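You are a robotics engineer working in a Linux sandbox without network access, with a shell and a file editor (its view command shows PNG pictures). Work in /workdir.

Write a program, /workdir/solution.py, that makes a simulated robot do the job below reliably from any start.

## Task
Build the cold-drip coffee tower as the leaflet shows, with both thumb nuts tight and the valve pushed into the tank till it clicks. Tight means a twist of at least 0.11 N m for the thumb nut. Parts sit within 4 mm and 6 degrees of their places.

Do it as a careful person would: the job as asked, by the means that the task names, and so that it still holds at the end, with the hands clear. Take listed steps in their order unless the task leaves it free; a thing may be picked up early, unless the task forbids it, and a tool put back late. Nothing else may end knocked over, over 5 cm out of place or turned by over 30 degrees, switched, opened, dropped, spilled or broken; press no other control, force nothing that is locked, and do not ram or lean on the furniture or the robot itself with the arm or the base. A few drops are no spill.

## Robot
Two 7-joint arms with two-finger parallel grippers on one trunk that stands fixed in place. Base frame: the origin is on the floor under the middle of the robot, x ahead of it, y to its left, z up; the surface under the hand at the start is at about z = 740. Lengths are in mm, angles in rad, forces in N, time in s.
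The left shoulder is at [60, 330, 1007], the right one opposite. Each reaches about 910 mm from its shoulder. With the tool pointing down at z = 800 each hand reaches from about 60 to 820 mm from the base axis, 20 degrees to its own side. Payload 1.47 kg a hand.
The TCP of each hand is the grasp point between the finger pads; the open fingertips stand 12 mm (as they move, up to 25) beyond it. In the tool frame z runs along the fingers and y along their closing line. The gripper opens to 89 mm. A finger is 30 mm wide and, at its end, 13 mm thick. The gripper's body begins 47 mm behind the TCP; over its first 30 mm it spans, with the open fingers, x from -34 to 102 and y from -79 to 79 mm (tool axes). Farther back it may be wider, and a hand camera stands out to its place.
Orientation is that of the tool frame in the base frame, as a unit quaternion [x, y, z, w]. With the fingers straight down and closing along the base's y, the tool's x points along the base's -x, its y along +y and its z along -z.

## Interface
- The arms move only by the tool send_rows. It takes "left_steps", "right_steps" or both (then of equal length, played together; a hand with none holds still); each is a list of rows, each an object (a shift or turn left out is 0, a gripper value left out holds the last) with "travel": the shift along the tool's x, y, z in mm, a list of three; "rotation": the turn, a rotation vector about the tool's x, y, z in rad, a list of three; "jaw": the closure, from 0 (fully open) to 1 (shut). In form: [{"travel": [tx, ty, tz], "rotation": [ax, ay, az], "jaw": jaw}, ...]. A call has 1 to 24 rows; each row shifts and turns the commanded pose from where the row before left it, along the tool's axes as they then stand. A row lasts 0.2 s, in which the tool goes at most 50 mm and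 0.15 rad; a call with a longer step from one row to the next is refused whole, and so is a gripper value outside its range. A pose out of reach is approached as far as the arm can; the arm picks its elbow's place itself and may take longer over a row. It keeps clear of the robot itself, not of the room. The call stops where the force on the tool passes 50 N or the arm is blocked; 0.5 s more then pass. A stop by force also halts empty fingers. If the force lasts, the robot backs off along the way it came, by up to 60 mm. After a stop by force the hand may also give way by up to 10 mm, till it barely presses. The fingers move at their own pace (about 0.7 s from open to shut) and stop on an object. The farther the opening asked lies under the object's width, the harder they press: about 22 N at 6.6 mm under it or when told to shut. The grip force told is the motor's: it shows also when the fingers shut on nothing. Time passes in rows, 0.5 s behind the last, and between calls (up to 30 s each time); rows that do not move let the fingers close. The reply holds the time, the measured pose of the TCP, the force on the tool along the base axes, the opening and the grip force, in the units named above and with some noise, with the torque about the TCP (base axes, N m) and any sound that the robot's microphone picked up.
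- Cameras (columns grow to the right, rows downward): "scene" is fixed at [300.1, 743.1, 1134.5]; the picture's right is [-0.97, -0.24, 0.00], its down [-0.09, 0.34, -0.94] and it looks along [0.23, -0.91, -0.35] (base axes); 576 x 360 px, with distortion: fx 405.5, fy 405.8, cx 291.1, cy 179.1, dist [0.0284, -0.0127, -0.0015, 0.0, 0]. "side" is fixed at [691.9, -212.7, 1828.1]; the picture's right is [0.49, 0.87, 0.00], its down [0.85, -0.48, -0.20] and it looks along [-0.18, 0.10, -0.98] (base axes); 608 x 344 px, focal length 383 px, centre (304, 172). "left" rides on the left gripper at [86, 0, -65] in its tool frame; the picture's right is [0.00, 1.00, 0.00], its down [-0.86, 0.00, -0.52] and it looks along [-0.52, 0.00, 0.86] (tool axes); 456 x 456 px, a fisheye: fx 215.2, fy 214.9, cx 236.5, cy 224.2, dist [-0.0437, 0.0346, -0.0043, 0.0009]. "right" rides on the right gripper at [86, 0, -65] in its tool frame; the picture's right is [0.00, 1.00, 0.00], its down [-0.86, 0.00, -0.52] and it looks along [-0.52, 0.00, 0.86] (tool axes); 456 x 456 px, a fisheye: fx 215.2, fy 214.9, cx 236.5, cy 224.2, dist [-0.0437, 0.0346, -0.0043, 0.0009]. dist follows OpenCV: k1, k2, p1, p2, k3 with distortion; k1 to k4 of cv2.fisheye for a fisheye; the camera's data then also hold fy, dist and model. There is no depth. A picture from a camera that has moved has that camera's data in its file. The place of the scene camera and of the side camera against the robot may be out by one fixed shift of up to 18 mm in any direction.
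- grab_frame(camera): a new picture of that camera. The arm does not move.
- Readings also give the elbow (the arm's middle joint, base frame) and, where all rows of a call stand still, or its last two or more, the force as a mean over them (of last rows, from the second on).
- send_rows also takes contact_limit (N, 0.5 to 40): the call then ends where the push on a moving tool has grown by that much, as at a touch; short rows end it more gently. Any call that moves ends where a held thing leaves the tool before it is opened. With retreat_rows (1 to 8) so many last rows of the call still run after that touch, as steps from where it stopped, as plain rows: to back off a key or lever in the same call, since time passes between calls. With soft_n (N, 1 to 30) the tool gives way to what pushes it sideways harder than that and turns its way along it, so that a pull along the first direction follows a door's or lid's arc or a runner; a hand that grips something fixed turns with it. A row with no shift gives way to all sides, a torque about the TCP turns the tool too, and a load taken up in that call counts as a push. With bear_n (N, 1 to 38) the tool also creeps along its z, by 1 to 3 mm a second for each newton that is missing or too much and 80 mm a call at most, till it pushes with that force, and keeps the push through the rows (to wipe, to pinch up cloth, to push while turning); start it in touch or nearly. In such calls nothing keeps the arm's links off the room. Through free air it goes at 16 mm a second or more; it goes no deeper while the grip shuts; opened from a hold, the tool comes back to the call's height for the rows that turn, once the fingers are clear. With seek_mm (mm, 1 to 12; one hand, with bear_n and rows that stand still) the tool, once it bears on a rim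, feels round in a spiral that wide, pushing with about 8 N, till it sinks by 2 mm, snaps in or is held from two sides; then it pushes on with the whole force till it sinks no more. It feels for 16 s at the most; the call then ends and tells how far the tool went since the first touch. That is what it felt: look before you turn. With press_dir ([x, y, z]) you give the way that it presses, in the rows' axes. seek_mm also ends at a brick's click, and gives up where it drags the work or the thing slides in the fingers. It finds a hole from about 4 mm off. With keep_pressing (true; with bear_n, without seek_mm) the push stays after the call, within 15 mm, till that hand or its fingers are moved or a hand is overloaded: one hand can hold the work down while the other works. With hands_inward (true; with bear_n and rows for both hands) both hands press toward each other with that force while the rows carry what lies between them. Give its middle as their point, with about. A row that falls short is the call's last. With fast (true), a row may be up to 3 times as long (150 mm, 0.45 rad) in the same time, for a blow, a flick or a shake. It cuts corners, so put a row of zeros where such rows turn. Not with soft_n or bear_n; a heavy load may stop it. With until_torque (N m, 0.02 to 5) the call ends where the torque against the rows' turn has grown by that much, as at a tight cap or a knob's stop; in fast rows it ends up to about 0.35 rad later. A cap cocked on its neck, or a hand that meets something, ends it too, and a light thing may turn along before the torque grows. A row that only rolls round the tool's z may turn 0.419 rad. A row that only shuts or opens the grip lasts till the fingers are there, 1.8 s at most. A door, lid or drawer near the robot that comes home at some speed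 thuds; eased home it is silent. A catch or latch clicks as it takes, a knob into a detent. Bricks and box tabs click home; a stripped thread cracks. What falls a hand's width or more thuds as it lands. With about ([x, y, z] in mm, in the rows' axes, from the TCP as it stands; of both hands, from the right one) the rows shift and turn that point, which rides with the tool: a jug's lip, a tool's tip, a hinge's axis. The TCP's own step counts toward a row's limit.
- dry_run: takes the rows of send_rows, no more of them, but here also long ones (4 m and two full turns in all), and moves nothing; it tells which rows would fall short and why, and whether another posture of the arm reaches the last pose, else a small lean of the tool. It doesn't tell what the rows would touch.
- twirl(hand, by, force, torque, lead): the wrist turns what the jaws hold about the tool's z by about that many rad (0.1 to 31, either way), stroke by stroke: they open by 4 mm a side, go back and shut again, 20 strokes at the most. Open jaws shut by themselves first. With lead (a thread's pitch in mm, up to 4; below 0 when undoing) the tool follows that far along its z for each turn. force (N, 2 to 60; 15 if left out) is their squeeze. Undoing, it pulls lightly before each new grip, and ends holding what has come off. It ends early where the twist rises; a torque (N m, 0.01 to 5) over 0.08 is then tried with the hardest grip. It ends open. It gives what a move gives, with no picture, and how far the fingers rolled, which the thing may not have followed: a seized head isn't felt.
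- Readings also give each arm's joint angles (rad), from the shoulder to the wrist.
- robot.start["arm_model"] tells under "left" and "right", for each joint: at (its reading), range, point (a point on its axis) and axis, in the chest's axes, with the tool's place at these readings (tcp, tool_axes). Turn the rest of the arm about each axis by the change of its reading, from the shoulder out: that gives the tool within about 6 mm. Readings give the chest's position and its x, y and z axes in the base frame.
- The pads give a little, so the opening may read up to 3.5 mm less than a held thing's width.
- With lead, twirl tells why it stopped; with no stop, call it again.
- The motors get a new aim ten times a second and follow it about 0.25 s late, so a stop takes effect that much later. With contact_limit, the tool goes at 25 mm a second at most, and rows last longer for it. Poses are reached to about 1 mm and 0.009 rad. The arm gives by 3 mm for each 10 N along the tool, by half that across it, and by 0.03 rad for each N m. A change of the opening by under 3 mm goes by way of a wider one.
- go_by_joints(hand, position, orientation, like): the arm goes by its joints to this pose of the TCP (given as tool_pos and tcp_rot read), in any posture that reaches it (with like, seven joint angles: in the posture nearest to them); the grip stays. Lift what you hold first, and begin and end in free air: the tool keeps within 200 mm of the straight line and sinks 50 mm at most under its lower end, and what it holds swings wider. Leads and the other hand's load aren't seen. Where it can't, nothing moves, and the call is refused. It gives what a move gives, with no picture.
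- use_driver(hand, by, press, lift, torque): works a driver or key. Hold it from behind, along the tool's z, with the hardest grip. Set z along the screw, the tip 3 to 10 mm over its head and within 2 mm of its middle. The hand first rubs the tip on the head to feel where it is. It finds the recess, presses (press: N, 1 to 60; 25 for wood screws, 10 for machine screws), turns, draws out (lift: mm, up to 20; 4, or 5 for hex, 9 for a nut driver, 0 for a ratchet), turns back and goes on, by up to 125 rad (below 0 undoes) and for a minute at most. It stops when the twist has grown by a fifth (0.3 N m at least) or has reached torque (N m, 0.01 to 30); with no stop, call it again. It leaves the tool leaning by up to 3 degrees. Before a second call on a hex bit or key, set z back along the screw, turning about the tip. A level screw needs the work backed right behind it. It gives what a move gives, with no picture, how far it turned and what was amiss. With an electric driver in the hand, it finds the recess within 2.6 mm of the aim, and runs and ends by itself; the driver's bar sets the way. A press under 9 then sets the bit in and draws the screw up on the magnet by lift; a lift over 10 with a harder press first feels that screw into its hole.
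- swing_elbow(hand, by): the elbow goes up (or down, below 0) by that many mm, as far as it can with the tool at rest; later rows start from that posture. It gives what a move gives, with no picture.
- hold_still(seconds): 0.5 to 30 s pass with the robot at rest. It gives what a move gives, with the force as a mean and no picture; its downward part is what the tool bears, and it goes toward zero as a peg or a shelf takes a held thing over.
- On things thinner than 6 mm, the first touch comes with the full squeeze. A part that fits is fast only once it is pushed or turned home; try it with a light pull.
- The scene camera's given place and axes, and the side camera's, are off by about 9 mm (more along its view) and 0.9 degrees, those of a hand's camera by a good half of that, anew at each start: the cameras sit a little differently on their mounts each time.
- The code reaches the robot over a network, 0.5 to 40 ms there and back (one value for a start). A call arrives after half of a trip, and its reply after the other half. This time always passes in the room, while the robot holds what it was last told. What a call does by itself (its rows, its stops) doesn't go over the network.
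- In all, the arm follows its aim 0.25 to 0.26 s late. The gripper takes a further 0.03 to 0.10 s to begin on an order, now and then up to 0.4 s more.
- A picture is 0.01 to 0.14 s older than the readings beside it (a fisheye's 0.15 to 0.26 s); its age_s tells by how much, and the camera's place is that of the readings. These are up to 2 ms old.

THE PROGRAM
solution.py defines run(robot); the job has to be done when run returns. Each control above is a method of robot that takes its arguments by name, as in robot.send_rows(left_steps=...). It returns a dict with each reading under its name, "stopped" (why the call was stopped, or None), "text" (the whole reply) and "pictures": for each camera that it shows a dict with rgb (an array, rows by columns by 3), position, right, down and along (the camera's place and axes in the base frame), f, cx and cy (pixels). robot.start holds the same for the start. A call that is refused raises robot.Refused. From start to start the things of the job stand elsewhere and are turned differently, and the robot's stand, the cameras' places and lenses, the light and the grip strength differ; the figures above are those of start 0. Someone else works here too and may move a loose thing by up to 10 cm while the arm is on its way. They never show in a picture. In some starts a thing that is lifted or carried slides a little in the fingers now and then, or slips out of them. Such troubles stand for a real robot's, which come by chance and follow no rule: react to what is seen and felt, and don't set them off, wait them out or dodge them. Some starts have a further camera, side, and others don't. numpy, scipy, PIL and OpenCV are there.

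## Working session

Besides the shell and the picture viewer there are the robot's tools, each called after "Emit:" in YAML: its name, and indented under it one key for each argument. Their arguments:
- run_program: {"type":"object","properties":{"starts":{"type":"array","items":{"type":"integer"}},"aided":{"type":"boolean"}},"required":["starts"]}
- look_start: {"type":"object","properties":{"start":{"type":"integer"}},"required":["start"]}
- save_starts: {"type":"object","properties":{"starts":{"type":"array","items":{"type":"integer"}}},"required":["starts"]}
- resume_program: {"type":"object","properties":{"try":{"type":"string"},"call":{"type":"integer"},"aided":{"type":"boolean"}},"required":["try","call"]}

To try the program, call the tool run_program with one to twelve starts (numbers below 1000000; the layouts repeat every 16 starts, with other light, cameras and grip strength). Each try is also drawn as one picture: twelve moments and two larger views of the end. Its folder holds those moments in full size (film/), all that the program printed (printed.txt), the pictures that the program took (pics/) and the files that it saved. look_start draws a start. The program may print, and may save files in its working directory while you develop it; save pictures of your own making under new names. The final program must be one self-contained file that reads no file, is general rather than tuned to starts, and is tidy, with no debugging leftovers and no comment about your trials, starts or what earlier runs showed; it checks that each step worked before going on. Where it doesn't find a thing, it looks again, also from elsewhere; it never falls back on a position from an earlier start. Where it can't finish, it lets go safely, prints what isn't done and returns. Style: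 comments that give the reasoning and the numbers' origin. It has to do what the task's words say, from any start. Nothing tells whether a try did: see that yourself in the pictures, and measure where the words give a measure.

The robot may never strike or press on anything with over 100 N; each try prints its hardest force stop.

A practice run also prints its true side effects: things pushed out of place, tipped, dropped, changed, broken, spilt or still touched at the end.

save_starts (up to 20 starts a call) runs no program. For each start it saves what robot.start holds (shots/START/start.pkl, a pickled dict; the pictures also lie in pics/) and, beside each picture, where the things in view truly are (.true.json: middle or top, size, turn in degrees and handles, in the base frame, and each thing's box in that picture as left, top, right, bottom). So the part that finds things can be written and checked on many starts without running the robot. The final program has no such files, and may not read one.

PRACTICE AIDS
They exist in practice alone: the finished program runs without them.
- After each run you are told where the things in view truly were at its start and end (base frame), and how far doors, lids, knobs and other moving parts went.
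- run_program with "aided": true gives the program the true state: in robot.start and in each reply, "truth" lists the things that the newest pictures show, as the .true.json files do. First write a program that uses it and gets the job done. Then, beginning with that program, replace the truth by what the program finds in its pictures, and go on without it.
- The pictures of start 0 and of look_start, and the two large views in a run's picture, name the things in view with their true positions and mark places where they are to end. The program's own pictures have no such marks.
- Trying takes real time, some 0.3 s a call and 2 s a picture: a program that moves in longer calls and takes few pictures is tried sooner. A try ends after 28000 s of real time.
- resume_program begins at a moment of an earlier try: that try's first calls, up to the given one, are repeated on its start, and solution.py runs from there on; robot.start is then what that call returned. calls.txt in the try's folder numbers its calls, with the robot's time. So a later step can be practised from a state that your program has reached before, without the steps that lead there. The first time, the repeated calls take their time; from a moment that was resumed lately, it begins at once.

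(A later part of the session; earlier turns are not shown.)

```bash
cd /workdir; ls; wc -l src/*.py; cat dev/mk.sh; ls runs | tail -30
```

```text
dev
pics
runs
shots
solution.py
src
start0
view
   122 src/10_geometry.py
   242 src/20_parts.py
   199 src/25_sight.py
    66 src/27_fit.py
   315 src/28_find.py
   223 src/30_arm.py
   128 src/40_world.py
   208 src/45_plan.py
   256 src/50_scout.py
   420 src/60_build.py
  2179 total
# usage: mk.sh [final | "('run',call,laststep)"]
cd /workdir
if [ "$1" = final ]; then cat src/*.py > solution.py; else (cat src/*.py; echo "RESUME=${1:-None}"; cat dev/debug.py) > solution.py; fi
python -c "import ast;ast.parse(open('solution.py').read())" && wc -l solution.py
026_start44
026_start45
026_start52
027_start20
028_start29
029_start42
030_start64
030_start65
030_start67
030_start68
030_start69
030_start70
030_start71
030_start72
030_start74
030_start76
030_start77
030_start79
031_start80
031_start82
031_start83
031_start84
031_start85
031_start86
031_start88
031_start89
031_start90
031_start91
031_start93
031_start94
```

```bash
cd /workdir; cat src/10_geometry.py src/20_parts.py src/25_sight.py
```

```text
"""Builds the cold-drip coffee tower of the leaflet.

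The hand cameras are calibrated from a ring of views, and every thing is found by matching a model of its shape to
the colours and edges in several pictures. The things then serve as obstacles for planning holds and ways. Each part
is looked at from close by before it is taken, its place in the fingers and the tower are measured again just above
its seat, it is lowered by feel, and it is looked at once more when it sits. Whatever has been moved, has slipped or
sits badly is sought and taken again.

Lengths are in mm, forces in N, and angles in rad unless degrees are named.
"""
import copy
import functools
import itertools
import math
import re

import cv2
import numpy as np
from scipy.optimize import least_squares
from scipy.sparse.csgraph import dijkstra
from scipy.spatial.transform import Rotation

UP = np.array([0.0, 0.0, 1.0])
TABLE = 740.0       # the height of the table top, as the robot's description gives it


class Setback(Exception):
    """A step did not work out, but may at another try; the text says what was seen or felt."""


class Missing(Setback):
    """A thing is not to be seen anywhere on the table."""

    def __init__(self, kind):
        super().__init__(f"the {kind.name} is nowhere to be seen")


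class Slip(Setback):
    """A load has left the fingers."""


# ------------------------------------------------------------------ geometry
# A pose is a 4 x 4 matrix in mm; most helpers also take stacks of them.

def unit(v):
    v = np.asarray(v, float)
    return v / (np.linalg.norm(v, axis=-1, keepdims=True) + 1e-12)


def pose(position=(0, 0, 0), turn=(0, 0, 0)):
    """The pose with this position and rotation vector."""
    position, turn = np.broadcast_arrays(np.asarray(position, float), np.asarray(turn, float))
    out = np.zeros(position.shape[:-1] + (4, 4))
    out[..., :3, :3] = Rotation.from_rotvec(turn.reshape(-1, 3).copy()).as_matrix().reshape(out[..., :3, :3].shape)
    out[..., :3, 3] = position
    out[..., 3, 3] = 1.0
    return out


def spin(angle):
    """A turn about z."""
    return pose(turn=np.multiply.outer(angle, UP))


def pitch(angle):
    """A turn about y."""
    return pose(turn=np.multiply.outer(angle, [0.0, 1.0, 0.0]))


def inverse(frame):
    return np.linalg.inv(frame)


def shifted(frame, by):
    """The pose moved by a vector of the base frame."""
    out = np.array(frame)
    out[..., :3, 3] += by
    return out


def carry(frame, points):
    """Points (n x 3) given in a frame, in that frame's parent."""
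    return points @ np.swapaxes(frame[..., :3, :3], -1, -2) + frame[..., None, :3, 3]


def turn_between(a, b):
    """The rotation vector, in base axes, that takes orientation a to b."""
    step = b[..., :3, :3] @ np.swapaxes(a[..., :3, :3], -1, -2)
    return Rotation.from_matrix(step.reshape(-1, 3, 3)).as_rotvec().reshape(step.shape[:-1])


def along_axis(position, axis):
    """The pose whose z is the axis, reached from upright by the shortest turn."""
    axis = unit(axis)
    about = np.cross(UP, axis) + [1e-9, 0, 0]
    return pose(position, unit(about) * np.arccos(np.clip(axis[..., 2:], -1, 1)))


def lean_of(frame):
    """The angle of a pose's z from the vertical, in degrees."""
    return math.degrees(math.acos(np.clip(frame[2, 2], -1, 1)))


def heading_of(frame):
    return math.atan2(frame[1, 0], frame[0, 0])


def apart(a, b):
    return float(np.linalg.norm(a[:3, 3] - b[:3, 3]))


def sweep(a, b):
    """About how far the hand's outermost point, 110 mm from the TCP, goes between two poses."""
    cosine = (np.sum(a[..., :3, :3] * b[..., :3, :3], (-1, -2)) - 1) / 2
    return np.linalg.norm((a - b)[..., :3, 3], axis=-1) + 110 * np.arccos(np.clip(cosine, -1, 1))


def steps_between(a, b, step):
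    """Poses on the straight way from a to b, at most step mm and 0.12 rad apart; a is left out."""
    shift, turn = (b - a)[:3, 3], a[:3, :3].T @ turn_between(a, b)
    count = max(1, math.ceil(np.linalg.norm(shift) / step), math.ceil(np.linalg.norm(turn) / 0.12))
    return [shifted(a @ pose(turn=turn * i / count), shift * i / count) for i in range(1, count + 1)]


# ------------------------------------------------------------------ shapes

# What a surface looks like; each is one bit in a picture's colour map. Glass has no colour.
GLASS, BRASS, WOOD, RED, DARK, SLATE, PALE, PAPER = 0, 1, 2, 4, 8, 16, 32, 64


def circle(radius, z, count=None):
    """Points on a level circle, each with its tangent: n x 6."""
    count = count or 8 + 2 * int(radius / 4)
    angles = (np.arange(count) + 0.5) * 2 * math.pi / count
    cos, sin = np.cos(angles), np.sin(angles)
    return np.c_[radius * cos, radius * sin, np.full(count, z), -sin, cos, np.zeros(count)]


class Rod:
    """An upright cylinder, tube (with bore) or cone (with top, its upper radius).

    shows names those of its edges that stand out in pictures: foot, side, top and bore.
    """

    def __init__(self, radius, low, high, colour, shows="", bore=0.0, top=None, x=0.0, y=0.0):
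        top = radius if top is None else top
        self.colour, self.bore, self.core = colour, bore, min(radius, top)
        self.centre = np.array([x, y, (low + high) / 2])
        self.half = np.array([max(radius, top)] * 2 + [(high - low) / 2])
        shift, slope = np.array([x, y, 0.0]), (top - radius) / (high - low)
        rings = {"foot": (radius, low), "top": (top, high), "bore": (bore, high)}
        self.edges = [circle(*rings[name]) + np.r_[shift, 0, 0, 0] for name in rings if name in shows]
        count = 2 + min(4, int((high - low) / 10))
        heights = low + (np.arange(count) + 0.5) / count * (high - low)
        self.sides = [(x, y, z, radius + slope * (z - low), slope, side)
                      for z in heights for side in (-1, 1) if "side" in shows]
        # Spots on the surface, each with its normal; faces under 5 mm wide blur into their neighbours.
        around = circle(1, 0, 10)[:, :3]
        spots = [np.c_[around * (radius + top) / 2 + self.centre, around]] * (high - low > 5)
        spots += [np.c_[around * (end + bore) / 2 + shift + z * UP, 0 * around + up * UP]
                  for end, z, up in ((top, high, 1), (radius, low, -1)) if end - bore > 3]
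        self.spots = np.vstack(spots)
        self.skin = shift + np.vstack([circle(radius + slope * (z - low), z, 12 if top > 8 else 4)[:, :3]
                                       for z in np.linspace(low, high, 2 + int((high - low) / 20))] + [low * UP])

    def sideways(self, points):
        return np.hypot(points[..., 0], points[..., 1]) - self.half[0]

    def crossing(self, points, rays, enter, leave):
        """Whether rays meet the wall between two of their parameters."""
        x, y, dx, dy = points[..., 0], points[..., 1], rays[..., 0], rays[..., 1]
        nearest = np.clip(-(x * dx + y * dy) / (dx * dx + dy * dy), enter, leave)
        near, first, last = ((x + t * dx) ** 2 + (y + t * dy) ** 2 for t in (nearest, enter, leave))
        return (near < (self.core - 0.5) ** 2) & (np.maximum(first, last) > (self.bore + 0.5) ** 2)


class Slab:
    """A box; shows names the edges that stand out in pictures: foot and top.

    Where its edges are rounded off, the top ones show lower by bevel.
    """

    def __init__(self, length, width, low, high, colour, shows="", bevel=0.0, x=0.0, y=0.0):
        self.colour, self.sides = colour, []
        self.centre = np.array([x, y, (low + high) / 2])
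        self.half = np.array([length, width, high - low]) / 2
        counts = [2 + int(math.sqrt(size) / 1.6) for size in (length, width)]
        xs, ys = ((np.arange(n) + 0.5) / n * 2 - 1 for n in counts)
        rim = np.array([(u, side, 1, 1, 0, 0) for u in xs for side in (-1, 1)]
                       + [(side, v, 1, 0, 1, 0) for v in ys for side in (-1, 1)])
        self.edges = [rim * [length / 2, width / 2, z, 1, 1, 1] + [x, y, 0, 0, 0, 0]
                      for name, z in (("foot", low), ("top", high - bevel)) if name in shows]
        self.spots = np.array([(*self.centre + self.half * (u, v, 1), *UP) for u in xs for v in ys[[0, -1]]])
        self.skin = self.centre + self.half * np.array(
            [(u, v, w) for u in np.linspace(-1, 1, 9) for v in (-1, 0, 1) for w in (-1, 1)])

    def sideways(self, points):
        x, y = (np.abs(points[..., i]) - self.half[i] for i in (0, 1))
        return np.hypot(np.maximum(x, 0), np.maximum(y, 0)) + np.minimum(np.maximum(x, y), 0)

    def crossing(self, points, rays, enter, leave):
        for axis in (0, 1):
            enter, leave = clip_rays(points[..., axis], rays[..., axis], self.half[axis], enter, leave)
        return enter < leave


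def clip_rays(start, rate, half, enter, leave):
    """Narrows the rays' parameters to a layer; 0.5 mm of skin is spared, so a face doesn't hide itself."""
    middle, reach = -start / rate, float(half - 0.5) / np.abs(rate)
    return np.maximum(enter, middle - reach), np.minimum(leave, middle + reach)


def resting(*ways):
    """Ways to lie, each (degrees from upright, height over the table), as the spots that at_rest takes."""
    return np.array([(0, 0, 0, height, math.radians(lean), 0) for lean, height in ways])


class Kind:
    """A kind of thing, built of solids around its own z, with z = 0 at its foot.

    The first solid, the key, gives the thing away in pictures, where at least the share tinge of it
    shows its colour; waist numbers the solid that is gripped. rests lists the ways in which the thing
    can lie. marks are further edges on it.
    """

    def __init__(self, name, solids, rests=((0, 0),), marks=(), waist=0, tinge=0.55, round_=True):
        self.name, self.solids, self.tinge, self.round = name, solids, tinge, round_
        self.rests = resting(*rests)
        self.edges = np.vstack([edge for solid in solids for edge in solid.edges] + list(marks))
        self.sides = np.array([side for solid in solids for side in solid.sides]).reshape(-1, 6)
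        self.skin = np.vstack([solid.skin for solid in solids])
        self.middle = (self.skin.min(0) + self.skin.max(0)) / 2
        self.size = np.linalg.norm(self.skin - self.middle, axis=1).max()
        self.key, self.waist = solids[0], solids[waist]
        self.width = 2 * self.waist.half[1]
        coloured = [solid for solid in solids if solid.colour == self.key.colour] if round_ else [self.key]
        self.spots = np.vstack([solid.spots for solid in coloured])

    def distance(self, points):
        """Signed distance of points, given in the thing's frame, from it."""
        best = np.inf
        for solid in self.solids:
            local = points - solid.centre
            side, end = solid.sideways(local), np.abs(local[..., 2]) - solid.half[2]
            outside = np.hypot(np.maximum(side, 0), np.maximum(end, 0))
            best = np.minimum(best, outside + np.minimum(np.maximum(side, end), 0))
        return best

    def hides(self, points, eye):
        """Whether the thing stands between points and an eye, all given in its frame."""
        points = points.astype(np.float32)
        rays, hidden = (eye + 1e-3 - points).astype(np.float32), np.zeros(points.shape[:-1], bool)
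        for solid in self.solids:
            if solid.colour != GLASS:
                local = points - solid.centre.astype(np.float32)
                enter, leave = clip_rays(local[..., 2], rays[..., 2], solid.half[2], 0.0, 1.0)
                hidden |= (enter < leave) & solid.crossing(local, rays, enter, leave)
        return hidden

    def outline(self, eyes):
        """Edge points and their tangents (n x k x 6) as eyes (n x 1 x 3) in the thing's frame see them."""
        x, y, z, radius, slope, side = self.sides.T
        dx, dy = eyes[..., 0] - x, eyes[..., 1] - y
        # A cone's side turns out of sight where its normal is square to the line of sight.
        cosine = (radius + slope * (eyes[..., 2] - z)) / np.hypot(dx, dy)
        angle = np.arctan2(dy, dx) + side * np.arccos(np.clip(cosine, -1, 1))
        cos, sin = np.cos(angle), np.sin(angle)
        sides = np.stack([x + radius * cos, y + radius * sin, z + 0 * cos, slope * cos, slope * sin, 1 + 0 * cos], -1)
        fixed = np.broadcast_to(self.edges, (len(eyes),) + self.edges.shape)
        return np.hstack([fixed, sides]), np.hstack([np.ones(fixed.shape[:2], bool), np.abs(cosine) < 0.9])

    def balls(self, frame):
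        return np.c_[carry(frame, self.skin), np.zeros(len(self.skin))]


class Thing:
    """A thing of some kind, at the pose where it was last seen."""

    def __init__(self, kind, frame):
        self.kind, self.pose = kind, frame

    @property
    def middle(self):
        return self.pose[:3, :3] @ self.kind.middle + self.pose[:3, 3]


# ------------------------------------------------------------------ the things
# All sizes are in mm, measured on the parts in close pictures.

POSTS = (-66.0, 66.0)       # the stand's two rods, along its x
RISERS = (15.0, 110.0)      # the two pairs of blocks on which the shelves lie, along their board's x


def leaning(*angles):
    return [(angle, 0) for angle in angles]


def shelf(name, colour, hole):
    holes = [circle(20.5, 11)] + [circle(hole, 11) + [x, 0, 0, 0, 0, 0] for x in POSTS]
    rests = (0, 20), (0, 8), (0, 0)     # on its risers, on a board or on the table
    return Kind(name, [Slab(168, 58, 0, 11, colour, "top foot")], rests, marks=holes, round_=False)


def board(name, fittings):
    return Kind(name, [Slab(320, 240, 0, 8, SLATE, "top", bevel=1.3)] + fittings, round_=False)


STAND = Kind("stand", [Slab(174.2, 109.2, 0, 22, WOOD, "top foot", bevel=0.8),
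                       Rod(34, 22, 28, BRASS, "top bore", bore=30)]
             + [Rod(radius, low, high, BRASS, "side", x=x) for x in POSTS
                for radius, low, high in ((7.25, 22, 135), (4.75, 135, 225), (2.5, 225, 248))],
             round_=False)
OAK_SHELF, BLACK_SHELF = shelf("oak shelf", WOOD, 5.75), shelf("black shelf", DARK, 3.75)
CARAFE = Kind("carafe", [Rod(28.3, 59, 69, WOOD, "top foot", bore=28), Rod(28, 0, 75, GLASS, "top foot side")],
              rests=leaning(0, 90), waist=1)
CHAMBER = Kind("grounds chamber", [Rod(26, 36, 40, BRASS, "top foot bore", bore=20), Rod(3.3, 0, 9, GLASS),
                                   Rod(3.3, 9, 18, GLASS, top=20), Rod(20.1, 18, 70, GLASS, "top side")],
               rests=leaning(0, 48, 72, 102), waist=3)
FILTER = Kind("filter disc", [Rod(16, 0, 4, PALE, "top"), Rod(2.5, 4, 25, PALE, "side"),
                              Rod(5.8, 25, 38, PALE, "top side")], rests=leaning(0, 106), waist=2)
SPREADER = Kind("drip spreader", [Rod(21, 7, 17.3, PALE, "top foot side"), Rod(16, 0, 7, PALE, "foot")],
                marks=[circle(15, 17.3)], rests=leaning(0, 180))
NUT = Kind("thumb nut", [Rod(12.25, 0, 15.3, BRASS, "top foot side"), Rod(12.25, 15.3, 18.2, BRASS, "top", top=9.1)],
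           marks=[circle(2.8, 0)], rests=leaning(0, 90))
TANK = Kind("water tank", [Rod(19.8, 15, 27.3, BRASS, "top bore side", bore=8), Rod(11, 7, 15, BRASS, top=19.8),
                           Rod(2, 0, 7, BRASS, top=4), Rod(29.3, 27.3, 97.3, GLASS, "top foot side")],
            rests=leaning(0, 51, 90), waist=3, tinge=0.12)
VALVE = Kind("drip valve", [Rod(5.8, 103.5, 122.4, RED, "top foot side"), Rod(2.9, 15, 103.5, BRASS, "side"),
                            Rod(3.5, 4.5, 15, DARK, "top foot side"), Rod(1, 0, 4.5, DARK, top=3.5)],
             rests=leaning(0, 89))
LID = Kind("tank lid", [Rod(29, 7, 17.2, DARK, "foot side bore", bore=6.75), Rod(25, 0, 7, DARK, "foot")],
           marks=[circle(29, 15.5), circle(27.3, 17.2)], rests=leaning(0, 180))
SHELF_BOARD = board("shelf board", [Slab(50, 10, 8, 20, SLATE, x=x, y=y) for x in RISERS for y in (-42, 42)])
GLASS_BOARD = board("glassware board", [Rod(8.5, 8, 44, SLATE, "top side", x=60, y=-60),
                                        Rod(25, 8, 36, SLATE, "top bore", bore=20, x=110, y=48),
                                        Rod(25, 8, 44, SLATE, "top bore", bore=20, x=2, y=63)])
# The leaflet's frame lies in the sheet, at its lower edge; the dark picture "from above" gives it away.
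LEAFLET = Kind("leaflet", [Slab(107.5, 68, -2, 1, DARK | WOOD, "top", x=120.5, y=49),
                           Slab(420, 306, -6, 0, PAPER, "top", y=153)], rests=((60, -3),), round_=False)
TRAY = Kind("scrap tray", [Slab(170, 140, 0, 30, RED, "top")], round_=False)
# The top of a rod's middle length as something to grip; it is made wider, to tell it from the stand as an obstacle.
HANDLE = Kind("rod", [Rod(9, 0, 30, BRASS, "top")])
SPOT = Kind("spot", [Rod(3.5, 0, 4, GLASS, "top")])       # a point to put the shut fingers on
PLATFORMS, SHELVES = (SHELF_BOARD, GLASS_BOARD, STAND), (OAK_SHELF, BLACK_SHELF)
STEADY = *SHELVES, CARAFE, FILTER, SPREADER, NUT, LID       # these stand safely on their own feet


class Step:
    """A part, the part that takes it in, and where: x along the stand, heights of its foot over the table.

    At entry the foot first meets the tower and at seat it ends; at release, if given, the fingers let go.
    """

    def __init__(self, kind, host, entry, seat, release=None, x=0.0):
        self.kind, self.host, self.entry, self.seat, self.x = kind, host, entry, seat, x
        self.release = seat if release is None else release


# The leaflet's steps 2 to 11; step 1 is the stand itself. A nut is let go where its thread begins. The filter, the
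# spreader and the lid drop the last of their way, since a rim is in the way of the fingertips.
STEPS = (Step(CARAFE, STAND, 29, 22), Step(OAK_SHELF, STAND, 248, 135), Step(CHAMBER, OAK_SHELF, 146, 110),
         Step(FILTER, CHAMBER, 180, 131, release=155), Step(SPREADER, CHAMBER, 180, 173, release=176.5),
         Step(BLACK_SHELF, STAND, 248, 225), *(Step(NUT, STAND, 248, 236, release=241.7, x=x) for x in POSTS),
         Step(TANK, BLACK_SHELF, 236, 209), Step(VALVE, TANK, 236, 217), Step(LID, TANK, 340, 299, release=302.5))


# ------------------------------------------------------------------ pictures

class Camera:
    """A hand camera: its lens, how it really sits on its mount, and its colour cast."""

    def __init__(self, picture):
        self.focal = np.array([picture["f"], picture["fy"]], np.float32)
        self.centre = np.array([picture["cx"], picture["cy"]], np.float32)
        self.bend = [float(k) for k in picture["dist"][::-1]] + [1.0]
        self.mount = np.eye(4)      # from the given pose to the true one
        self.white = None           # the table's colour as this camera shows it

    def pixels(self, points):
        """Where points given in the camera's frame show: the fisheye model of cv2."""
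        points = points.astype(np.float32)
        across = np.hypot(points[..., 0], points[..., 1]) + 1e-6
        angle = np.minimum(np.arctan2(across, points[..., 2]), 1.5)
        scale = 0.0
        for k in self.bend:
            scale = scale * angle * angle + k
        return points[..., :2] * (scale * angle / across)[..., None] * self.focal + self.centre

    def rays(self, pixels):
        flat = (pixels - self.centre) / self.focal
        angle = bent = np.linalg.norm(flat, axis=1)
        for _ in range(8):
            angle = bent / np.polyval(self.bend, angle ** 2)
        return np.c_[unit(flat) * np.sin(angle)[:, None], np.cos(angle)]

    def calibrate(self, views):
        """Finds the mount's error from features that several views share, and the colour cast.

        The rays to one feature from two places must lie in one plane with those places.
        """
        sift, matcher, found = cv2.SIFT_create(contrastThreshold=0.015), cv2.BFMatcher(), []
        for view in views:
            grey = cv2.resize(cv2.cvtColor(view.rgb, cv2.COLOR_RGB2GRAY), None, fx=1.5, fy=1.5)
            free = cv2.erode(view.free.astype(np.uint8), np.ones((7, 7)))
            keys, looks = sift.detectAndCompute(grey, cv2.resize(free, grey.shape[::-1]))
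            # SIFT counts from a corner a quarter of a pixel off; resizing counts from the picture's edge.
            found.append((self.rays((np.array([key.pt for key in keys]) + 0.25) / 1.5 - 0.5), looks))
        pairs = np.array([(i, j, *found[i][0][best.queryIdx], *found[j][0][best.trainIdx])
                          for i in range(len(views)) for j in range(i) if apart(views[i].given, views[j].given) > 30
                          for best, second in matcher.knnMatch(found[i][1], found[j][1], k=2)
                          if best.distance < 0.7 * second.distance])
        first, second = pairs[:, :2].astype(int).T
        given = np.array([view.given for view in views])

        def misses(error):
            poses = given @ pose(error[:3], error[3:] / 200)
            a = np.einsum("nij,nj->ni", poses[first, :3, :3], pairs[:, 2:5])
            b = np.einsum("nij,nj->ni", poses[second, :3, :3], pairs[:, 5:])
            base = poses[first, :3, 3] - poses[second, :3, 3]
            spread = np.linalg.norm(np.hstack([np.cross(a, base), np.cross(b, base)]), axis=1)
            return np.append(self.focal[0] * np.sum(np.cross(a, b) * base, 1) / spread, error / 30)

        error = np.zeros(6)
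        for tolerance in (3, 1, 0.3):
            error = least_squares(misses, error, loss="cauchy", f_scale=tolerance).x
        self.mount = pose(error[:3], error[3:] / 200)
        # The lit table top is the brightest large surface under the hands.
        table = np.mgrid[420:760:10, -600:500:10, TABLE:TABLE + 1].reshape(3, -1).T
        colours = np.vstack([view.rgb[rows[free], columns[free]] for view in views
                             for rows, columns, free in [view.cells(table)]]).astype(float)
        self.white = np.median(colours[colours.sum(1) > np.percentile(colours.sum(1), 70)], axis=0)


class View:
    """One picture from a hand camera."""

    def __init__(self, camera, picture, tool, gap):
        self.camera, self.rgb = camera, picture["rgb"]
        axes = Rotation.from_matrix(np.array([picture["right"], picture["down"], picture["along"]]).T)
        self.given = pose(picture["position"], axes.as_rotvec())
        self.tool, self.gap = tool, gap
        self.mask_hand()
        self.colours = self.grain = None

    @property
    def pose(self):
        return self.given @ self.camera.mount

    def pixels(self, points):
        frame = self.pose
        return self.camera.pixels((points - frame[:3, 3]) @ frame[:3, :3])

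    def blot(self, mask, points):
        """Clears a mask over a convex body, and a pixel beyond."""
        hull = cv2.convexHull(self.pixels(points).round().astype(np.int32))
        cv2.polylines(cv2.fillConvexPoly(mask, hull, 0), [hull], True, 0, 2)

    def mask_hand(self, load=None):
        """Marks as free what is neither beyond the lens's rim nor behind the hand or its load (tool frame)."""
        free = np.zeros(self.rgb.shape[:2], np.uint8)
        cv2.circle(free, tuple(int(c) for c in self.camera.centre), int(1.055 * self.camera.focal[0]), 1, -1)
        bodies = [carry(load.pose, solid.skin) for solid in load.kind.solids] if load else []
        for corners in hand_outline(self.gap) + bodies:
            self.blot(free, carry(self.tool, corners))
        free[[0, 1, -2, -1]] = free[:, [0, 1, -2, -1]] = 0
        self.free = free > 0

    def from_hand(self):
        """The same view in the tool's frame, in which a load stands still."""
        view = copy.copy(self)
        view.given, view.tool = inverse(self.tool) @ self.given, np.eye(4)
        view.mask_hand()
        return view

    def develop(self, load=None):
        """Works out the maps of colours and of edge directions, once the camera is calibrated."""
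        self.mask_hand(load)
        picture = cv2.GaussianBlur(self.rgb.astype(np.float32), None, 0.7) / self.camera.white.astype(np.float32)
        # Edges are kept as doubled angles, so that their sign is of no account; from 2 % a pixel on they count alike.
        dx, dy = (cv2.Sobel(np.log(picture + 0.08), -1, *order, scale=1 / 8) for order in ((1, 0), (0, 1)))
        xx, yy, xy = (cv2.GaussianBlur(product.mean(2), None, 0.6) for product in (dx * dx, dy * dy, dx * dy))
        norm = cv2.dilate(xx + yy, np.ones((5, 5))) + 0.02 ** 2
        self.grain = (127 * np.dstack([yy - xx, -2 * xy]) / norm[..., None]).astype(np.int8)
        red, green, blue = np.moveaxis(picture + 1e-3, 2, 0)
        # In units of the table's colour the hue is about 0.3 for brass, 0.57 for wood and 0.95 for red.
        warmth, hue = 1 - blue / red, (red - green) / np.maximum(red - blue, 1e-3)
        plain, busy = (red > 0.42) & (np.abs(warmth) < 0.1), cv2.blur(xx + yy, (3, 3)) > 0.03 ** 2
        self.colours = (BRASS * ((warmth > 0.15) & (hue < 0.46)) + RED * ((warmth > 0.3) & (hue > 0.76))
                        + WOOD * ((warmth > 0.22) & (np.abs(hue - 0.61) < 0.15))
                        + DARK * ((red < 0.43) & (warmth < 0.15)) + SLATE * ((red > 0.33) & (warmth < -0.08))
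                        + PAPER * plain + PALE * (busy & (red > 0.35) & (warmth < 0.1))).astype(np.uint8)

    def cells(self, points):
        """The rows and columns at which points show, and whether the picture is free there."""
        columns, rows = np.moveaxis(np.clip(self.pixels(points) + 0.5, 0, len(self.rgb) - 1).astype(np.intp), -1, 0)
        return rows, columns, self.free[rows, columns]

    def unexplained(self, things):
        """The free part of the picture, less what some things fill; a board's top is left, for what lies on it."""
        open_ = self.free.astype(np.uint8)
        for thing in things:
            for solid in thing.kind.solids:
                if solid.colour == SLATE and solid is thing.kind.key:
                    corners = solid.centre + solid.half * [[-1, -1, 1], [1, -1, 1], [1, 1, 1], [-1, 1, 1]]
                    rim = np.linspace(corners, np.roll(corners, -1, 0), 8).swapaxes(0, 1).reshape(-1, 3)
                    cv2.polylines(open_, [self.pixels(carry(thing.pose, rim)).round().astype(np.int32)], True, 0, 7)
                elif solid.colour != GLASS and thing.kind is not SHELF_BOARD:
                    self.blot(open_, carry(thing.pose, solid.skin))
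        return open_

    def unhidden(self, points, things):
        """Which of some points (n x 3) none of the things hides."""
        eye, clear = self.pose[:3, 3], np.ones(len(points), bool)
        for thing in in_the_way(things, eye, points):
            back = inverse(thing.pose)
            clear &= ~thing.kind.hides(carry(back, points), carry(back, eye[None]))
        return clear

    def edges_of(self, kind, frame, others, reach):
        """Looks for a thing's edges within reach mm of where they should show.

        Returns for each point that should show: the point, the direction in which it was sought,
        how far along that the edge lies (99 for none), and the pixels that a millimetre makes there.
        """
        eye = self.pose[:3, 3]
        local_eye = carry(inverse(frame), eye[None])
        outline, shown = (part[0] for part in kind.outline(local_eye[None]))
        points, tangents = carry(frame, outline[:, :3]), outline[:, 3:] @ frame[:3, :3].T
        shown = shown & ~kind.hides(outline[:, :3], local_eye) & self.unhidden(points, others)
        points, tangents = points[shown], unit(tangents[shown])
        normals = unit(np.cross(points - eye, tangents))
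        scale = self.camera.focal[0] / np.linalg.norm(points - eye, axis=1)
        steps = np.maximum(reach, 1.6 / scale)[:, None] * np.linspace(-1.25, 1.25, 21)
        # Three profiles side by side, a pixel apart, are averaged against the grain.
        aside = tangents[:, None] / scale[:, None, None] * np.array([-1, 0, 1])[:, None, None, None]
        samples = points[:, None] + steps[..., None] * normals[:, None] + aside
        free = self.cells(samples[1, :, 4:17:6])[2].all(1)
        if not free.any():
            return points[free], normals[free], scale[free], scale[free]
        pixels = self.pixels(samples[:, free]).astype(np.float32)
        picture = self.rgb.astype(np.float32)
        profile = sum(cv2.remap(picture, row, None, cv2.INTER_CUBIC) for row in pixels) / 3
        points, normals, scale, steps = points[free], normals[free], scale[free], steps[free]
        stride = steps[:, 1] - steps[:, 0]
        slope = np.linalg.norm(profile[:, 2:] - profile[:, :-2], axis=2) / (2 * stride * scale)[:, None]
        slope /= profile.mean((1, 2))[:, None] + 10
        before, here, after = slope[:, :-2], slope[:, 1:-1], slope[:, 2:]
        # A faint edge close by beats a strong one farther off; under 2 % a pixel is grain or shadow.
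        merit = np.sqrt(here) * ((here >= before) & (here > after) & (here > 0.02))
        merit *= np.exp(-1.2 * np.linspace(-1, 1, 17) ** 2)
        each, best = np.arange(len(merit)), merit.argmax(1)
        fine = ((after - before) / (2 * (2 * here - before - after) + 1e-9))[each, best]
        return points, normals, np.where(merit[each, best] > 0, steps[each, best + 2] + fine * stride, 99.0), scale


def in_the_way(things, eye, points):
    """Those things that come near the lines of sight from an eye to some points."""
    if not len(points):
        return []
    middle = points.mean(0)
    spread, way = np.linalg.norm(points - middle, axis=1).max(), middle - eye
    return [thing for thing in things for away in [thing.middle - eye]
            if np.linalg.norm(away - np.clip(away @ way / (way @ way), 0, 1) * way) < thing.kind.size + spread]
```

```bash
cd /workdir; cat src/27_fit.py src/28_find.py
```

```text
# ------------------------------------------------------------------ fitting shapes to edges

def edge_equations(thing, pivot, view, others, reach):
    """One equation for each edge found, in pixels: the rates of a small move of the thing
    (shift and turn about a pivot, base axes), those of the camera on its mount, and the miss.
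    """
    others = [other for other in others if other is not thing]
    points, normals, misses, scale = view.edges_of(thing.kind, thing.pose, others, reach)
    camera = view.pose
    own = np.hstack([normals, np.cross(points - pivot, normals)])
    mount = -np.hstack([normals @ camera[:3, :3], np.cross(points - camera[:3, 3], normals) @ camera[:3, :3]])
    return np.c_[own, mount, misses] * scale[:, None]


def robust_step(rates, misses, stiffness, pull, tolerance):
    """Least squares that shrugs off misses of more than about tolerance, with a prior."""
    step = np.zeros(rates.shape[1])
    for widen in (2.5, 1.5, 1, 1):
        weighted = rates.T / (1 + ((misses - rates @ step) / (widen * tolerance)) ** 2) ** 2
        step = np.linalg.solve(weighted @ rates + stiffness, weighted @ misses + stiffness @ pull)
    return step


def nudge(things, step):
    """Shifts some things together, and turns them about the first one's middle."""
    move = pose(things[0].middle + step[:3], step[3:]) @ pose(-things[0].middle)
    for thing in things:
        thing.pose = move @ thing.pose


def fit(things, views, others, doubt, reaches=(3, 2, 1.2, 1.2)):
    """Draws some things, as one body, onto their edges in some views.

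    doubt tells how far they may be off, in mm along and in rad about the axes.
    """
    stiffness, moved = np.diag(1 / np.square(doubt)), np.zeros(6)
    for reach in reaches:
        rows = np.vstack([edge_equations(thing, things[0].middle, view, others, reach)
                          for thing in things for view in views])
        step = robust_step(rows[:, :6], rows[:, 12], stiffness, -moved, 0.6 * reach)
        nudge(things, step)
        moved += step


def refine_mount(camera, views, things, others):
    """Refines a camera's mount on things of known size that stand flat at a known height.

    Shared features alone leave the scale and the height some millimetres in doubt.
    """
    views = [view for view in views if view.camera is camera]
    count, moved = len(things), np.zeros(6)
    for reach in (4, 3, 2, 1.2, 1.2):
        rates, misses = [], []
        for i, thing in enumerate(things):
            rows = np.vstack([edge_equations(thing, thing.middle, view, others, reach) for view in views])
            rates.append(np.hstack([rows[:, 6:12], np.kron(np.eye(count)[i], rows[:, [0, 1, 5]])]))
            misses.append(rows[:, 12])
        stiffness = np.diag(1 / np.square([3, 3, 3, 0.002, 0.002, 0.002] + [5, 5, 0.1] * count))
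        pull = np.r_[-moved, np.zeros(3 * count)]
        step = robust_step(np.vstack(rates), np.hstack(misses), stiffness, pull, 0.4 * reach)
        camera.mount = camera.mount @ pose(step[:3], step[3:6])
        moved += step[:6]
        for thing, (x, y, turn) in zip(things, step[6:].reshape(-1, 3)):
            nudge([thing], np.array([x, y, 0, 0, 0, turn]))


# ------------------------------------------------------------------ finding things

GRID = 4        # mm between the places at which things are sought
SURE = 0.25     # the certainty from which on a thing counts as seen, where nothing matches it better
CLEAR = 0.32    # the certainty that clutter doesn't reach, so that there is no need to look further


def likeness(kind, poses, views, others=()):
    """How well a kind would match some views at each of some poses: (by its edges, by its colour).

    Both are 1 at the best, and about 0 on bare table or in clutter.
    """
    totals = np.zeros((4, len(poses)))
    turns = np.swapaxes(poses[:, :3, :3], 1, 2)
    spots, normals = kind.spots[:, :3], kind.spots[:, 3:]
    for view in views:
        eyes = (view.pose[:3, 3] - poses[:, :3, 3])[:, None] @ poses[:, :3, :3]
        outline, shown = kind.outline(eyes)
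        count = outline.shape[1]
        local = np.hstack([outline[..., :3], np.broadcast_to(spots, (len(poses),) + spots.shape)])
        points = carry(poses, local)
        rows, columns, seen = view.cells(points)
        seen &= np.hstack([shown, np.sum(unit(eyes - spots) * normals, -1) > 0.3]) & ~kind.hides(local, eyes)
        if others:
            seen &= view.unhidden(points.reshape(-1, 3), others).reshape(seen.shape)
        ahead = points[:, :count] + outline[..., 3:] @ turns
        u, v = np.moveaxis(view.pixels(ahead) - view.pixels(points[:, :count]), -1, 0)
        grain = view.grain[rows[:, :count], columns[:, :count]]
        along = (grain[..., 0] * (u * u - v * v) + grain[..., 1] * 2 * u * v) / (127 * (u * u + v * v) + 1e-6)
        coloured = view.colours[rows[:, count:], columns[:, count:]] & kind.key.colour > 0
        totals += [(along * seen[:, :count]).sum(1), seen[:, :count].sum(1),
                   (coloured & seen[:, count:]).sum(1), seen[:, count:].sum(1)]
    # A pose of which little can be seen must not win on a few lucky points.
    return totals[0] / (totals[1] + 0.3 * count), totals[2] / (totals[3] + 0.2 * len(spots))


def best_views(thing, views, others, least=0.0):
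    """The seven views that show most of a thing, and from nearest by."""
    others = [other for other in others if other is not thing]
    points = carry(thing.pose, thing.kind.skin[::max(1, len(thing.kind.skin) // 24)]) + 2 * UP
    worth = [np.mean(view.cells(points)[2] & view.unhidden(points, others)) ** 2
             / np.linalg.norm(view.pose[:3, 3] - thing.middle) for view in views]
    return [views[i] for i in np.argsort(worth)[::-1][:7] if worth[i] > least]


def at_rest(kind, spots, others):
    """The poses of a kind that rests at some spots: (x and y of its key, heading, height over the table,
    lean about its x, lean about its y).

    A round thing that is down at the table takes the height of a board under it, and tips where its foot
    overhangs the edge.
    """
    poses = spin(spots[:, 2]) @ pose(turn=np.c_[spots[:, 4:], 0 * spots[:, 0]])
    poses[:, :2, 3] = spots[:, :2] - carry(poses, kind.key.centre[None])[:, 0, :2]
    skin = carry(poses, kind.skin)
    poses[:, 2, 3] = TABLE + spots[:, 3] - skin[..., 2].min(1)
    lowest = skin[..., 2] < skin[..., 2].min(1, keepdims=True) + 0.1
    foot = (np.hypot(*kind.skin[:, :2].T) * lowest).max(1) * (np.abs(np.sin(spots[:, 4])) < 1e-3)
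    for under in (other for other in others if kind.round and other.kind in PLATFORMS and spots[:, 3].mean() < 8):
        step, middles = 2 * under.kind.key.half[2], carry(poses, kind.middle[None])[:, 0] * [1, 1, 0] + TABLE * UP
        probes = carry(inverse(under.pose), middles[:, None] + [[0, 0, 0], [1, 0, 0], [0, 1, 0]])
        out, *beside = under.kind.key.sideways(probes).T
        poses[out < 0, 2, 3] += step
        tips = (out >= 0) & (out < foot - 1) & (step < foot)
        if tips.any():
            away = unit(np.c_[beside[0] - out, beside[1] - out, 0 * out][tips])
            slant = np.arctan2(step - 0.5, (out + 0.9 * foot)[tips])
            toes = middles[tips] + foot[tips, None] * away
            poses[tips] = pose(toes, np.cross(UP, away) * slant[:, None]) @ pose(-toes) @ poses[tips]
    return poses


def agreement(kind, views, others, area, floor=0.0):
    """Level layers of a grid over an area (least and greatest x, y), at the heights where a kind's key
    can be over some floor. Yields each layer's points, and how far the views agree on the key's colour at them.
    """
    grid = np.moveaxis(np.mgrid[area[0]:area[2]:GRID, area[1]:area[3]:GRID, 0:1][..., 0], 0, -1)
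    unknown = [view.unexplained(others) for view in views]
    key = kind.key.centre + (0 if kind.round else kind.key.half * UP)
    heights = carry(at_rest(kind, kind.rests, ()), key[None])[:, 0, 2] + floor
    for z in heights[np.unique(heights // 12, return_index=True)[1]] + 4 * kind.round * (not floor):
        points = grid + z * UP
        votes, weights = np.zeros(grid.shape[:2]), 1e-5
        for view, open_ in zip(views, unknown):
            rows, columns, _ = view.cells(points)
            weight = open_[rows, columns] / np.sum((points - view.pose[:3, 3]) ** 2, axis=-1)
            votes, weights = votes + weight * (view.colours[rows, columns] & kind.key.colour > 0), weights + weight
        yield points, votes / weights


def round_hints(kind, views, others, area, floor=0.0):
    """Spots of the colour of a round kind's key, the strongest first."""
    spots, hints = [], []
    for points, share in agreement(kind, views, others, area, floor):
        share = cv2.GaussianBlur(share ** 2, None, 0.75 * kind.key.half[0] / GRID)
        peaks = (share == cv2.dilate(share, np.ones((7, 7)))) & (share > 5e-4)
        spots += zip(share[peaks], points[peaks, :2])
    spots.sort(key=lambda spot: -spot[0])
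    for strength, place in spots:
        if strength > 0.15 * spots[0][0] and all(np.linalg.norm(place - hint[:2]) > 9 for hint in hints):
            hints.append(np.r_[place, 0, floor, 0, 0])
    return hints


def square_hints(kind, views, others, area):
    """Middles and headings of patches that have a box's colour, the best fitting in size first."""
    boxes = []
    for points, share in agreement(kind, views, others, area):
        patches = (cv2.blur(share, (3, 3)) > 0.55).astype(np.uint8)
        for contour in cv2.findContours(patches, cv2.RETR_EXTERNAL, cv2.CHAIN_APPROX_NONE)[0]:
            place, sides, angle = cv2.minAreaRect(points[contour[:, 0, 1], contour[:, 0, 0], :2].astype(np.float32))
            misfit = np.abs(np.log((np.sort(sides)[::-1] + GRID) / (2 * kind.key.half[:2]))).sum()
            heading = math.radians(angle + 90 * (sides[0] < sides[1])) % math.pi - math.pi     # a leaflet faces us
            boxes += [(misfit, *place, heading + turn, 0, 0, 0) for turn in (0, math.pi)[:1 + (kind is GLASS_BOARD)]]
    return [np.array(box[1:]) for box in sorted(boxes) if box[0] < min(1.5, min(boxes)[0] + 0.4)]


def breed(kind, spots, spread, views, others):
    """The best pose from among some spots: the likeliest are kept, and new ones scattered ever closer to them.

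    spread tells for each of a spot's numbers how far it is scattered at first.
    """
    random = np.random.default_rng(1)
    for share in (1.0, 0.5, 0.25, 0.0):
        poses = at_rest(kind, spots, others)
        edges, colour = likeness(kind, poses, views[:5])
        order = np.argsort(-edges - 0.15 * np.minimum(colour / kind.tinge, 1.0 if kind.round else 2.0))[:len(spread)]
        spots = np.vstack([spots[order], *(spots[order] + random.normal(0, share * spread, (6,) + spread.shape))])
    return poses[order[0]], edges[order[0]]


def resting_poses(kind, hint, views, others, propped):
    """The best pose near a hint, and how well its edges match, for each way in which a kind rests.

    With propped, these are instead other leans, in bands: those of a thing that lies against another.
    """
    random, step = np.random.default_rng(1), 4 / kind.size
    bands = resting(*[(lean, 0) for lean in (20, 55, 90, 125, 160)] if kind.round else [(12, 14), (-12, 14)])
    # How far a spot's numbers may be from the hint, and how finely they are varied; the last three if propped.
    wide = np.array([6, 6, 9, 2, 0.2, 0] if kind.round else [11, 11, 0.04, 8, 0.15, 0.12])
    fine = np.array([2.5, 2.5, step, 1.5, step, 0] if kind.round else [2.5, 2.5, step, 2.5, 3 * step, step])
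    for rest in bands if propped else kind.rests:
        turning = abs(math.sin(rest[4])) > 1e-3 or not kind.round
        free = np.array([1, 1, turning] + [propped] * 3)
        spots = hint + rest + random.normal(0, wide * np.maximum(free, [0, 0, 1, 0, 0, 0]),
                                            (200 + 300 * turning + 300 * propped, 6))
        yield breed(kind, spots, np.tile(fine * free, (25 if propped else 10, 1)), views, others)


def certainty(thing, views, others, by_colour=True):
    """How surely a thing is where it is thought to be: 0.3 to 0.55 where it is, seldom over 0.25 elsewhere.

    Edges must run its way and lie within a pixel of its own; and its colour must show, unless that is waived.
    """
    others = [other for other in others if other is not thing]
    (edges,), (colour,) = likeness(thing.kind, thing.pose[None], views, others)
    misses = np.hstack([found[2] * found[3] for view in views
                        for found in [view.edges_of(thing.kind, thing.pose, others, 1.0)]])
    sharp = np.exp(-misses ** 2 / 0.7).sum() / (len(misses) + 5)
    return math.sqrt(max(edges, 0) * sharp) * (min(1.0, colour / thing.kind.tinge) if by_colour else 1.0)


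FLAT = (5, 5, 0.01, 1e-4, 1e-4, 0.1)        # the doubt about a thing that stands flat at a known height
ASLANT = (5, 5, 1.5, 0.05, 0.05, 0.1)


def bore_odds(nut, views):
    """A factor for a nut's certainty, from its ends: they look alike but for the dark bore in the foot."""
    foot, top = 0.0, 0.0
    for view, (z, up) in itertools.product(views, ((0.0, -1), (2 * NUT.middle[2], 1))):
        inner, outer = (carry(nut.pose, circle(radius, z)[:, :3]) for radius in (2, 6))
        facing = up * unit(view.pose[:3, 3] - inner.mean(0)) @ nut.pose[:3, 2]
        if facing > 0.25 and view.cells(outer)[2].all():
            inner, outer = (np.percentile(view.rgb[view.cells(ring)[:2]][:, 0], 25) for ring in (inner, outer))
            # A bore has under 0.75 of the brightness of the face around it, and a plain middle over 0.85.
            dark = facing * np.clip(4 - 5 * inner / (outer + 1), -1, 1)
            foot, top = foot + dark * (up < 0), top + dark * (up > 0)
    return 0.7 if top > foot + 0.2 and max(top, -foot) > 0.2 else 1.2 if foot > 0.2 else 1.0


def appraise(kind, frame, views, others, by_colour, doubt=None):
    """Fits a kind to its edges from some pose on: (certainty, thing)."""
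    thing = Thing(kind, frame)
    fit([thing], views, others, doubt or (FLAT if abs(frame[2, 2]) > 0.9999 else ASLANT))
    # Upside down, a thing has much the same outline, and it seldom lies so.
    odds = bore_odds(thing, views) if kind is NUT else 0.9 if thing.pose[2, 2] < -0.7 else 1.0
    return odds * plausible(thing, others) * certainty(thing, views, others, by_colour), thing


def end_for_end(kind, frame):
    """The pose of a thing with its key turned round in its place, and as high up as before."""
    turned = frame @ pose(2 * kind.key.centre) @ pitch(math.pi)
    return shifted(turned, (carry(frame, kind.skin)[:, 2].min() - carry(turned, kind.skin)[:, 2].min()) * UP)


def likeliest(results):
    return max(results, key=lambda result: result[0], default=(0.0, None))


def identify(kind, hint, views, others, by_colour, propped=False):
    """How a kind would best rest near a hint: (certainty, thing)."""
    guess = Thing(kind, at_rest(kind, hint + kind.rests[:1], others)[0])
    views = best_views(guess, views, others)
    bred = list(resting_poses(kind, hint, views, others, propped)) if len(views) > 1 else []
    bred += [(end_for_end(kind, frame), edges) for frame, edges in bred if kind is NUT]
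    results = [appraise(kind, frame, views, others, by_colour) for frame, edges in bred
               if edges > 0.6 * max(0.1, *(rival for _, rival in bred))]
    return likeliest([(0.0, guess)] + results)


def plausible(thing, others):
    """Whether a thing's key is outside all other things."""
    key = carry(thing.pose, thing.kind.key.centre[None])
    return all(other.kind.distance(carry(inverse(other.pose), key))[0] > 0 for other in others)


def recognise(kind, hints, views, others, by_colour=True, known=()):
    """Matches of a kind near some hints, added to those known: each a (certainty, thing)."""
    results = [identify(kind, hint, views, others, by_colour) for hint in hints]
    # A shelf that is 15 degrees aslant still matches fairly well as a flat one.
    if likeliest([*results, *known])[0] < CLEAR + 0.08 * (kind in SHELVES):
        # A propped pose has more freedom to match by chance, and so counts for less.
        for i in np.argsort([-mark for mark, _ in results], kind="stable")[:2]:
            mark, thing = identify(kind, hints[i], views, others, by_colour, propped=True)
            results.append((0.85 * mark, thing))
    return [*results, *known]


def find(kind, views, others, area, least=SURE, mirages=()):
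    """The best match of a kind in an area that none of the other things explains; None if none is good.

    Mirages are matches known to be false.
    """
    hints = (round_hints if kind.round else square_hints)(kind, views, others, area)[:8]
    mark, thing = likeliest((mark, thing) for mark, thing in recognise(kind, hints, views, others) if not any(
        false.kind is kind and np.linalg.norm(false.middle - thing.middle) < 10 for false in mirages))
    return thing if mark > least else None


def find_on(shelf, kind, views, others):
    """A round thing that has fallen on a shelf, or None."""
    corners = carry(shelf.pose, shelf.kind.skin)
    low, high = corners.min(0), corners.max(0)
    rest = [other for other in others if other is not shelf]
    hints = round_hints(kind, views, rest, (*low[:2], *high[:2]), high[2] - TABLE)
    mark, thing = likeliest(recognise(kind, hints[:3], views, others))
    return thing if mark > CLEAR else None


def find_close(thing, views, others):
    """The best match for a thing about where it was: (certainty, thing)."""
    kind = thing.kind
    # From close by, a pale thing's faces look as plain as the table.
    by_colour = kind.key.colour != PALE
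    # Its old pose has already matched other views, and counts for a little more; a new lean counts for less.
    known = [(odds * mark, old) for odds, doubt in ((1.08, None), (0.88, ASLANT))
             for mark, old in [appraise(kind, thing.pose, views, others, by_colour, doubt)]]
    hint = np.r_[carry(thing.pose, kind.key.centre[None])[0, :2], heading_of(thing.pose), 0, 0, 0]
    return likeliest(recognise(kind, [hint], views, others, by_colour, known))


def match_tower(tower, frame, views, others):
    """Fits a copy of the tower to its edges, from some pose of the stand on: (certainty, the stand)."""
    trial = [Thing(thing.kind, frame @ inverse(tower[0].pose) @ thing.pose) for thing in tower]
    fit(trial, views, trial + others, FLAT, reaches=(5, 3, 2, 1.2, 1.2))
    # The lower parts may be hidden or in shadow, so it is enough that one part shows well.
    return max(certainty(thing, views, trial + others, by_colour=False) for thing in trial), trial[0]


def find_tower(tower, views, others):
    """The best match for the tower within about 10 cm and 30 degrees of where it was: (certainty, the stand)."""
    known = match_tower(tower, tower[0].pose, views, others)
    if known[0] > 1.2 * CLEAR:      # of a tower that stands a little aside, some long edges may still match
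        return known
    shelves = [Slab(168, 58, step.seat, step.seat + 11, step.kind.key.colour, "top foot")
               for step in STEPS[:len(tower) - 1] if step.kind in SHELVES]
    kind, frame = Kind("tower", STAND.solids + shelves, round_=False), tower[0].pose
    random, scale = np.random.default_rng(1), np.array([1, 1, 0.007, 0, 0, 0])
    for scatter, count, spread in (55, 2000, 8), (5, 200, 2.5):
        spots = np.r_[frame[:2, 3], heading_of(frame), 0, 0, 0] + random.normal(0, scatter * scale, (count, 6))
        frame = breed(kind, spots, np.tile(spread * scale, (25, 1)), views, others)[0]
    mark, stand = match_tower(tower, frame, views, others)
    return (mark, stand) if 0.85 * mark > known[0] else known


def measure_grip(kind, grip, views):
    """A load's pose in the tool frame, from views in that frame and the pose that it last had.

    The pads centre it between them, but it can slide in their plane and turn about their closing line.
    """
    random, pads = np.random.default_rng(1), np.array([0.0, 0.0, 10.0])
    slides = random.normal(0, [5, 5, 0.1], (900, 3)) * np.c_[np.ones((900, 2)), np.arange(900) % 3 == 0]
    # Its weight may also draw it down its own axis, as far as its waist is long.
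    axis = np.array([grip[0, 2], grip[2, 2], 0])
    drawn = np.outer(np.linspace(0, -min(30, 2 * kind.waist.half[2] + 3), 300), axis)
    slides = np.vstack([slides, random.normal(drawn, [2, 2, 0])])
    # Of two poses that match alike, the one that has moved less is taken. Flat pads resist a turn, and nothing
    # pulls sideways; the thinner a load is, the less its picture can say against that.
    weights = 0.003 * np.array([axis, np.cross(axis, UP) * (1 + 45 / kind.width), 200 * UP]).T
    for spread in (1.5, 0.7, 0.3, 0.0):
        poses = pose(pads + slides[:, :2] @ np.eye(3)[::2]) @ pitch(slides[:, 2]) @ pose(-pads) @ grip
        marks = likeness(kind, poses, views)[0] - np.linalg.norm(slides @ weights, axis=1)
        order = np.argsort(-marks)[:12]
        scatter = random.normal(0, spread, (8, len(order), 3)) * [1, 1, 0.5 / kind.size]
        slides = np.vstack([slides[order], *(slides[order] + scatter)])
    load = Thing(kind, poses[order[0]])
    fit([load], views, (), (1, 0.3, 1, 0.005, 0.005, 0.005), reaches=(1.5, 1, 0.7))
    # From its one place the camera is sure of a direction to 2 mm, but of a distance only to 4 or worse. So a
    # shift along the line of sight counts for little, and for least where the load's weight can't have caused it.
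    shifts = carry(load.pose, kind.skin) - carry(grip, kind.skin)
    sight = unit(load.middle - views[0].pose[:3, 3])
    doubt = 0.95 - 0.2 * (sight @ grip[:3, 2]) ** 2
    return load.pose if np.mean(np.sum(shifts ** 2, 1) - doubt * (shifts @ sight) ** 2) > 2.1 ** 2 else grip
```

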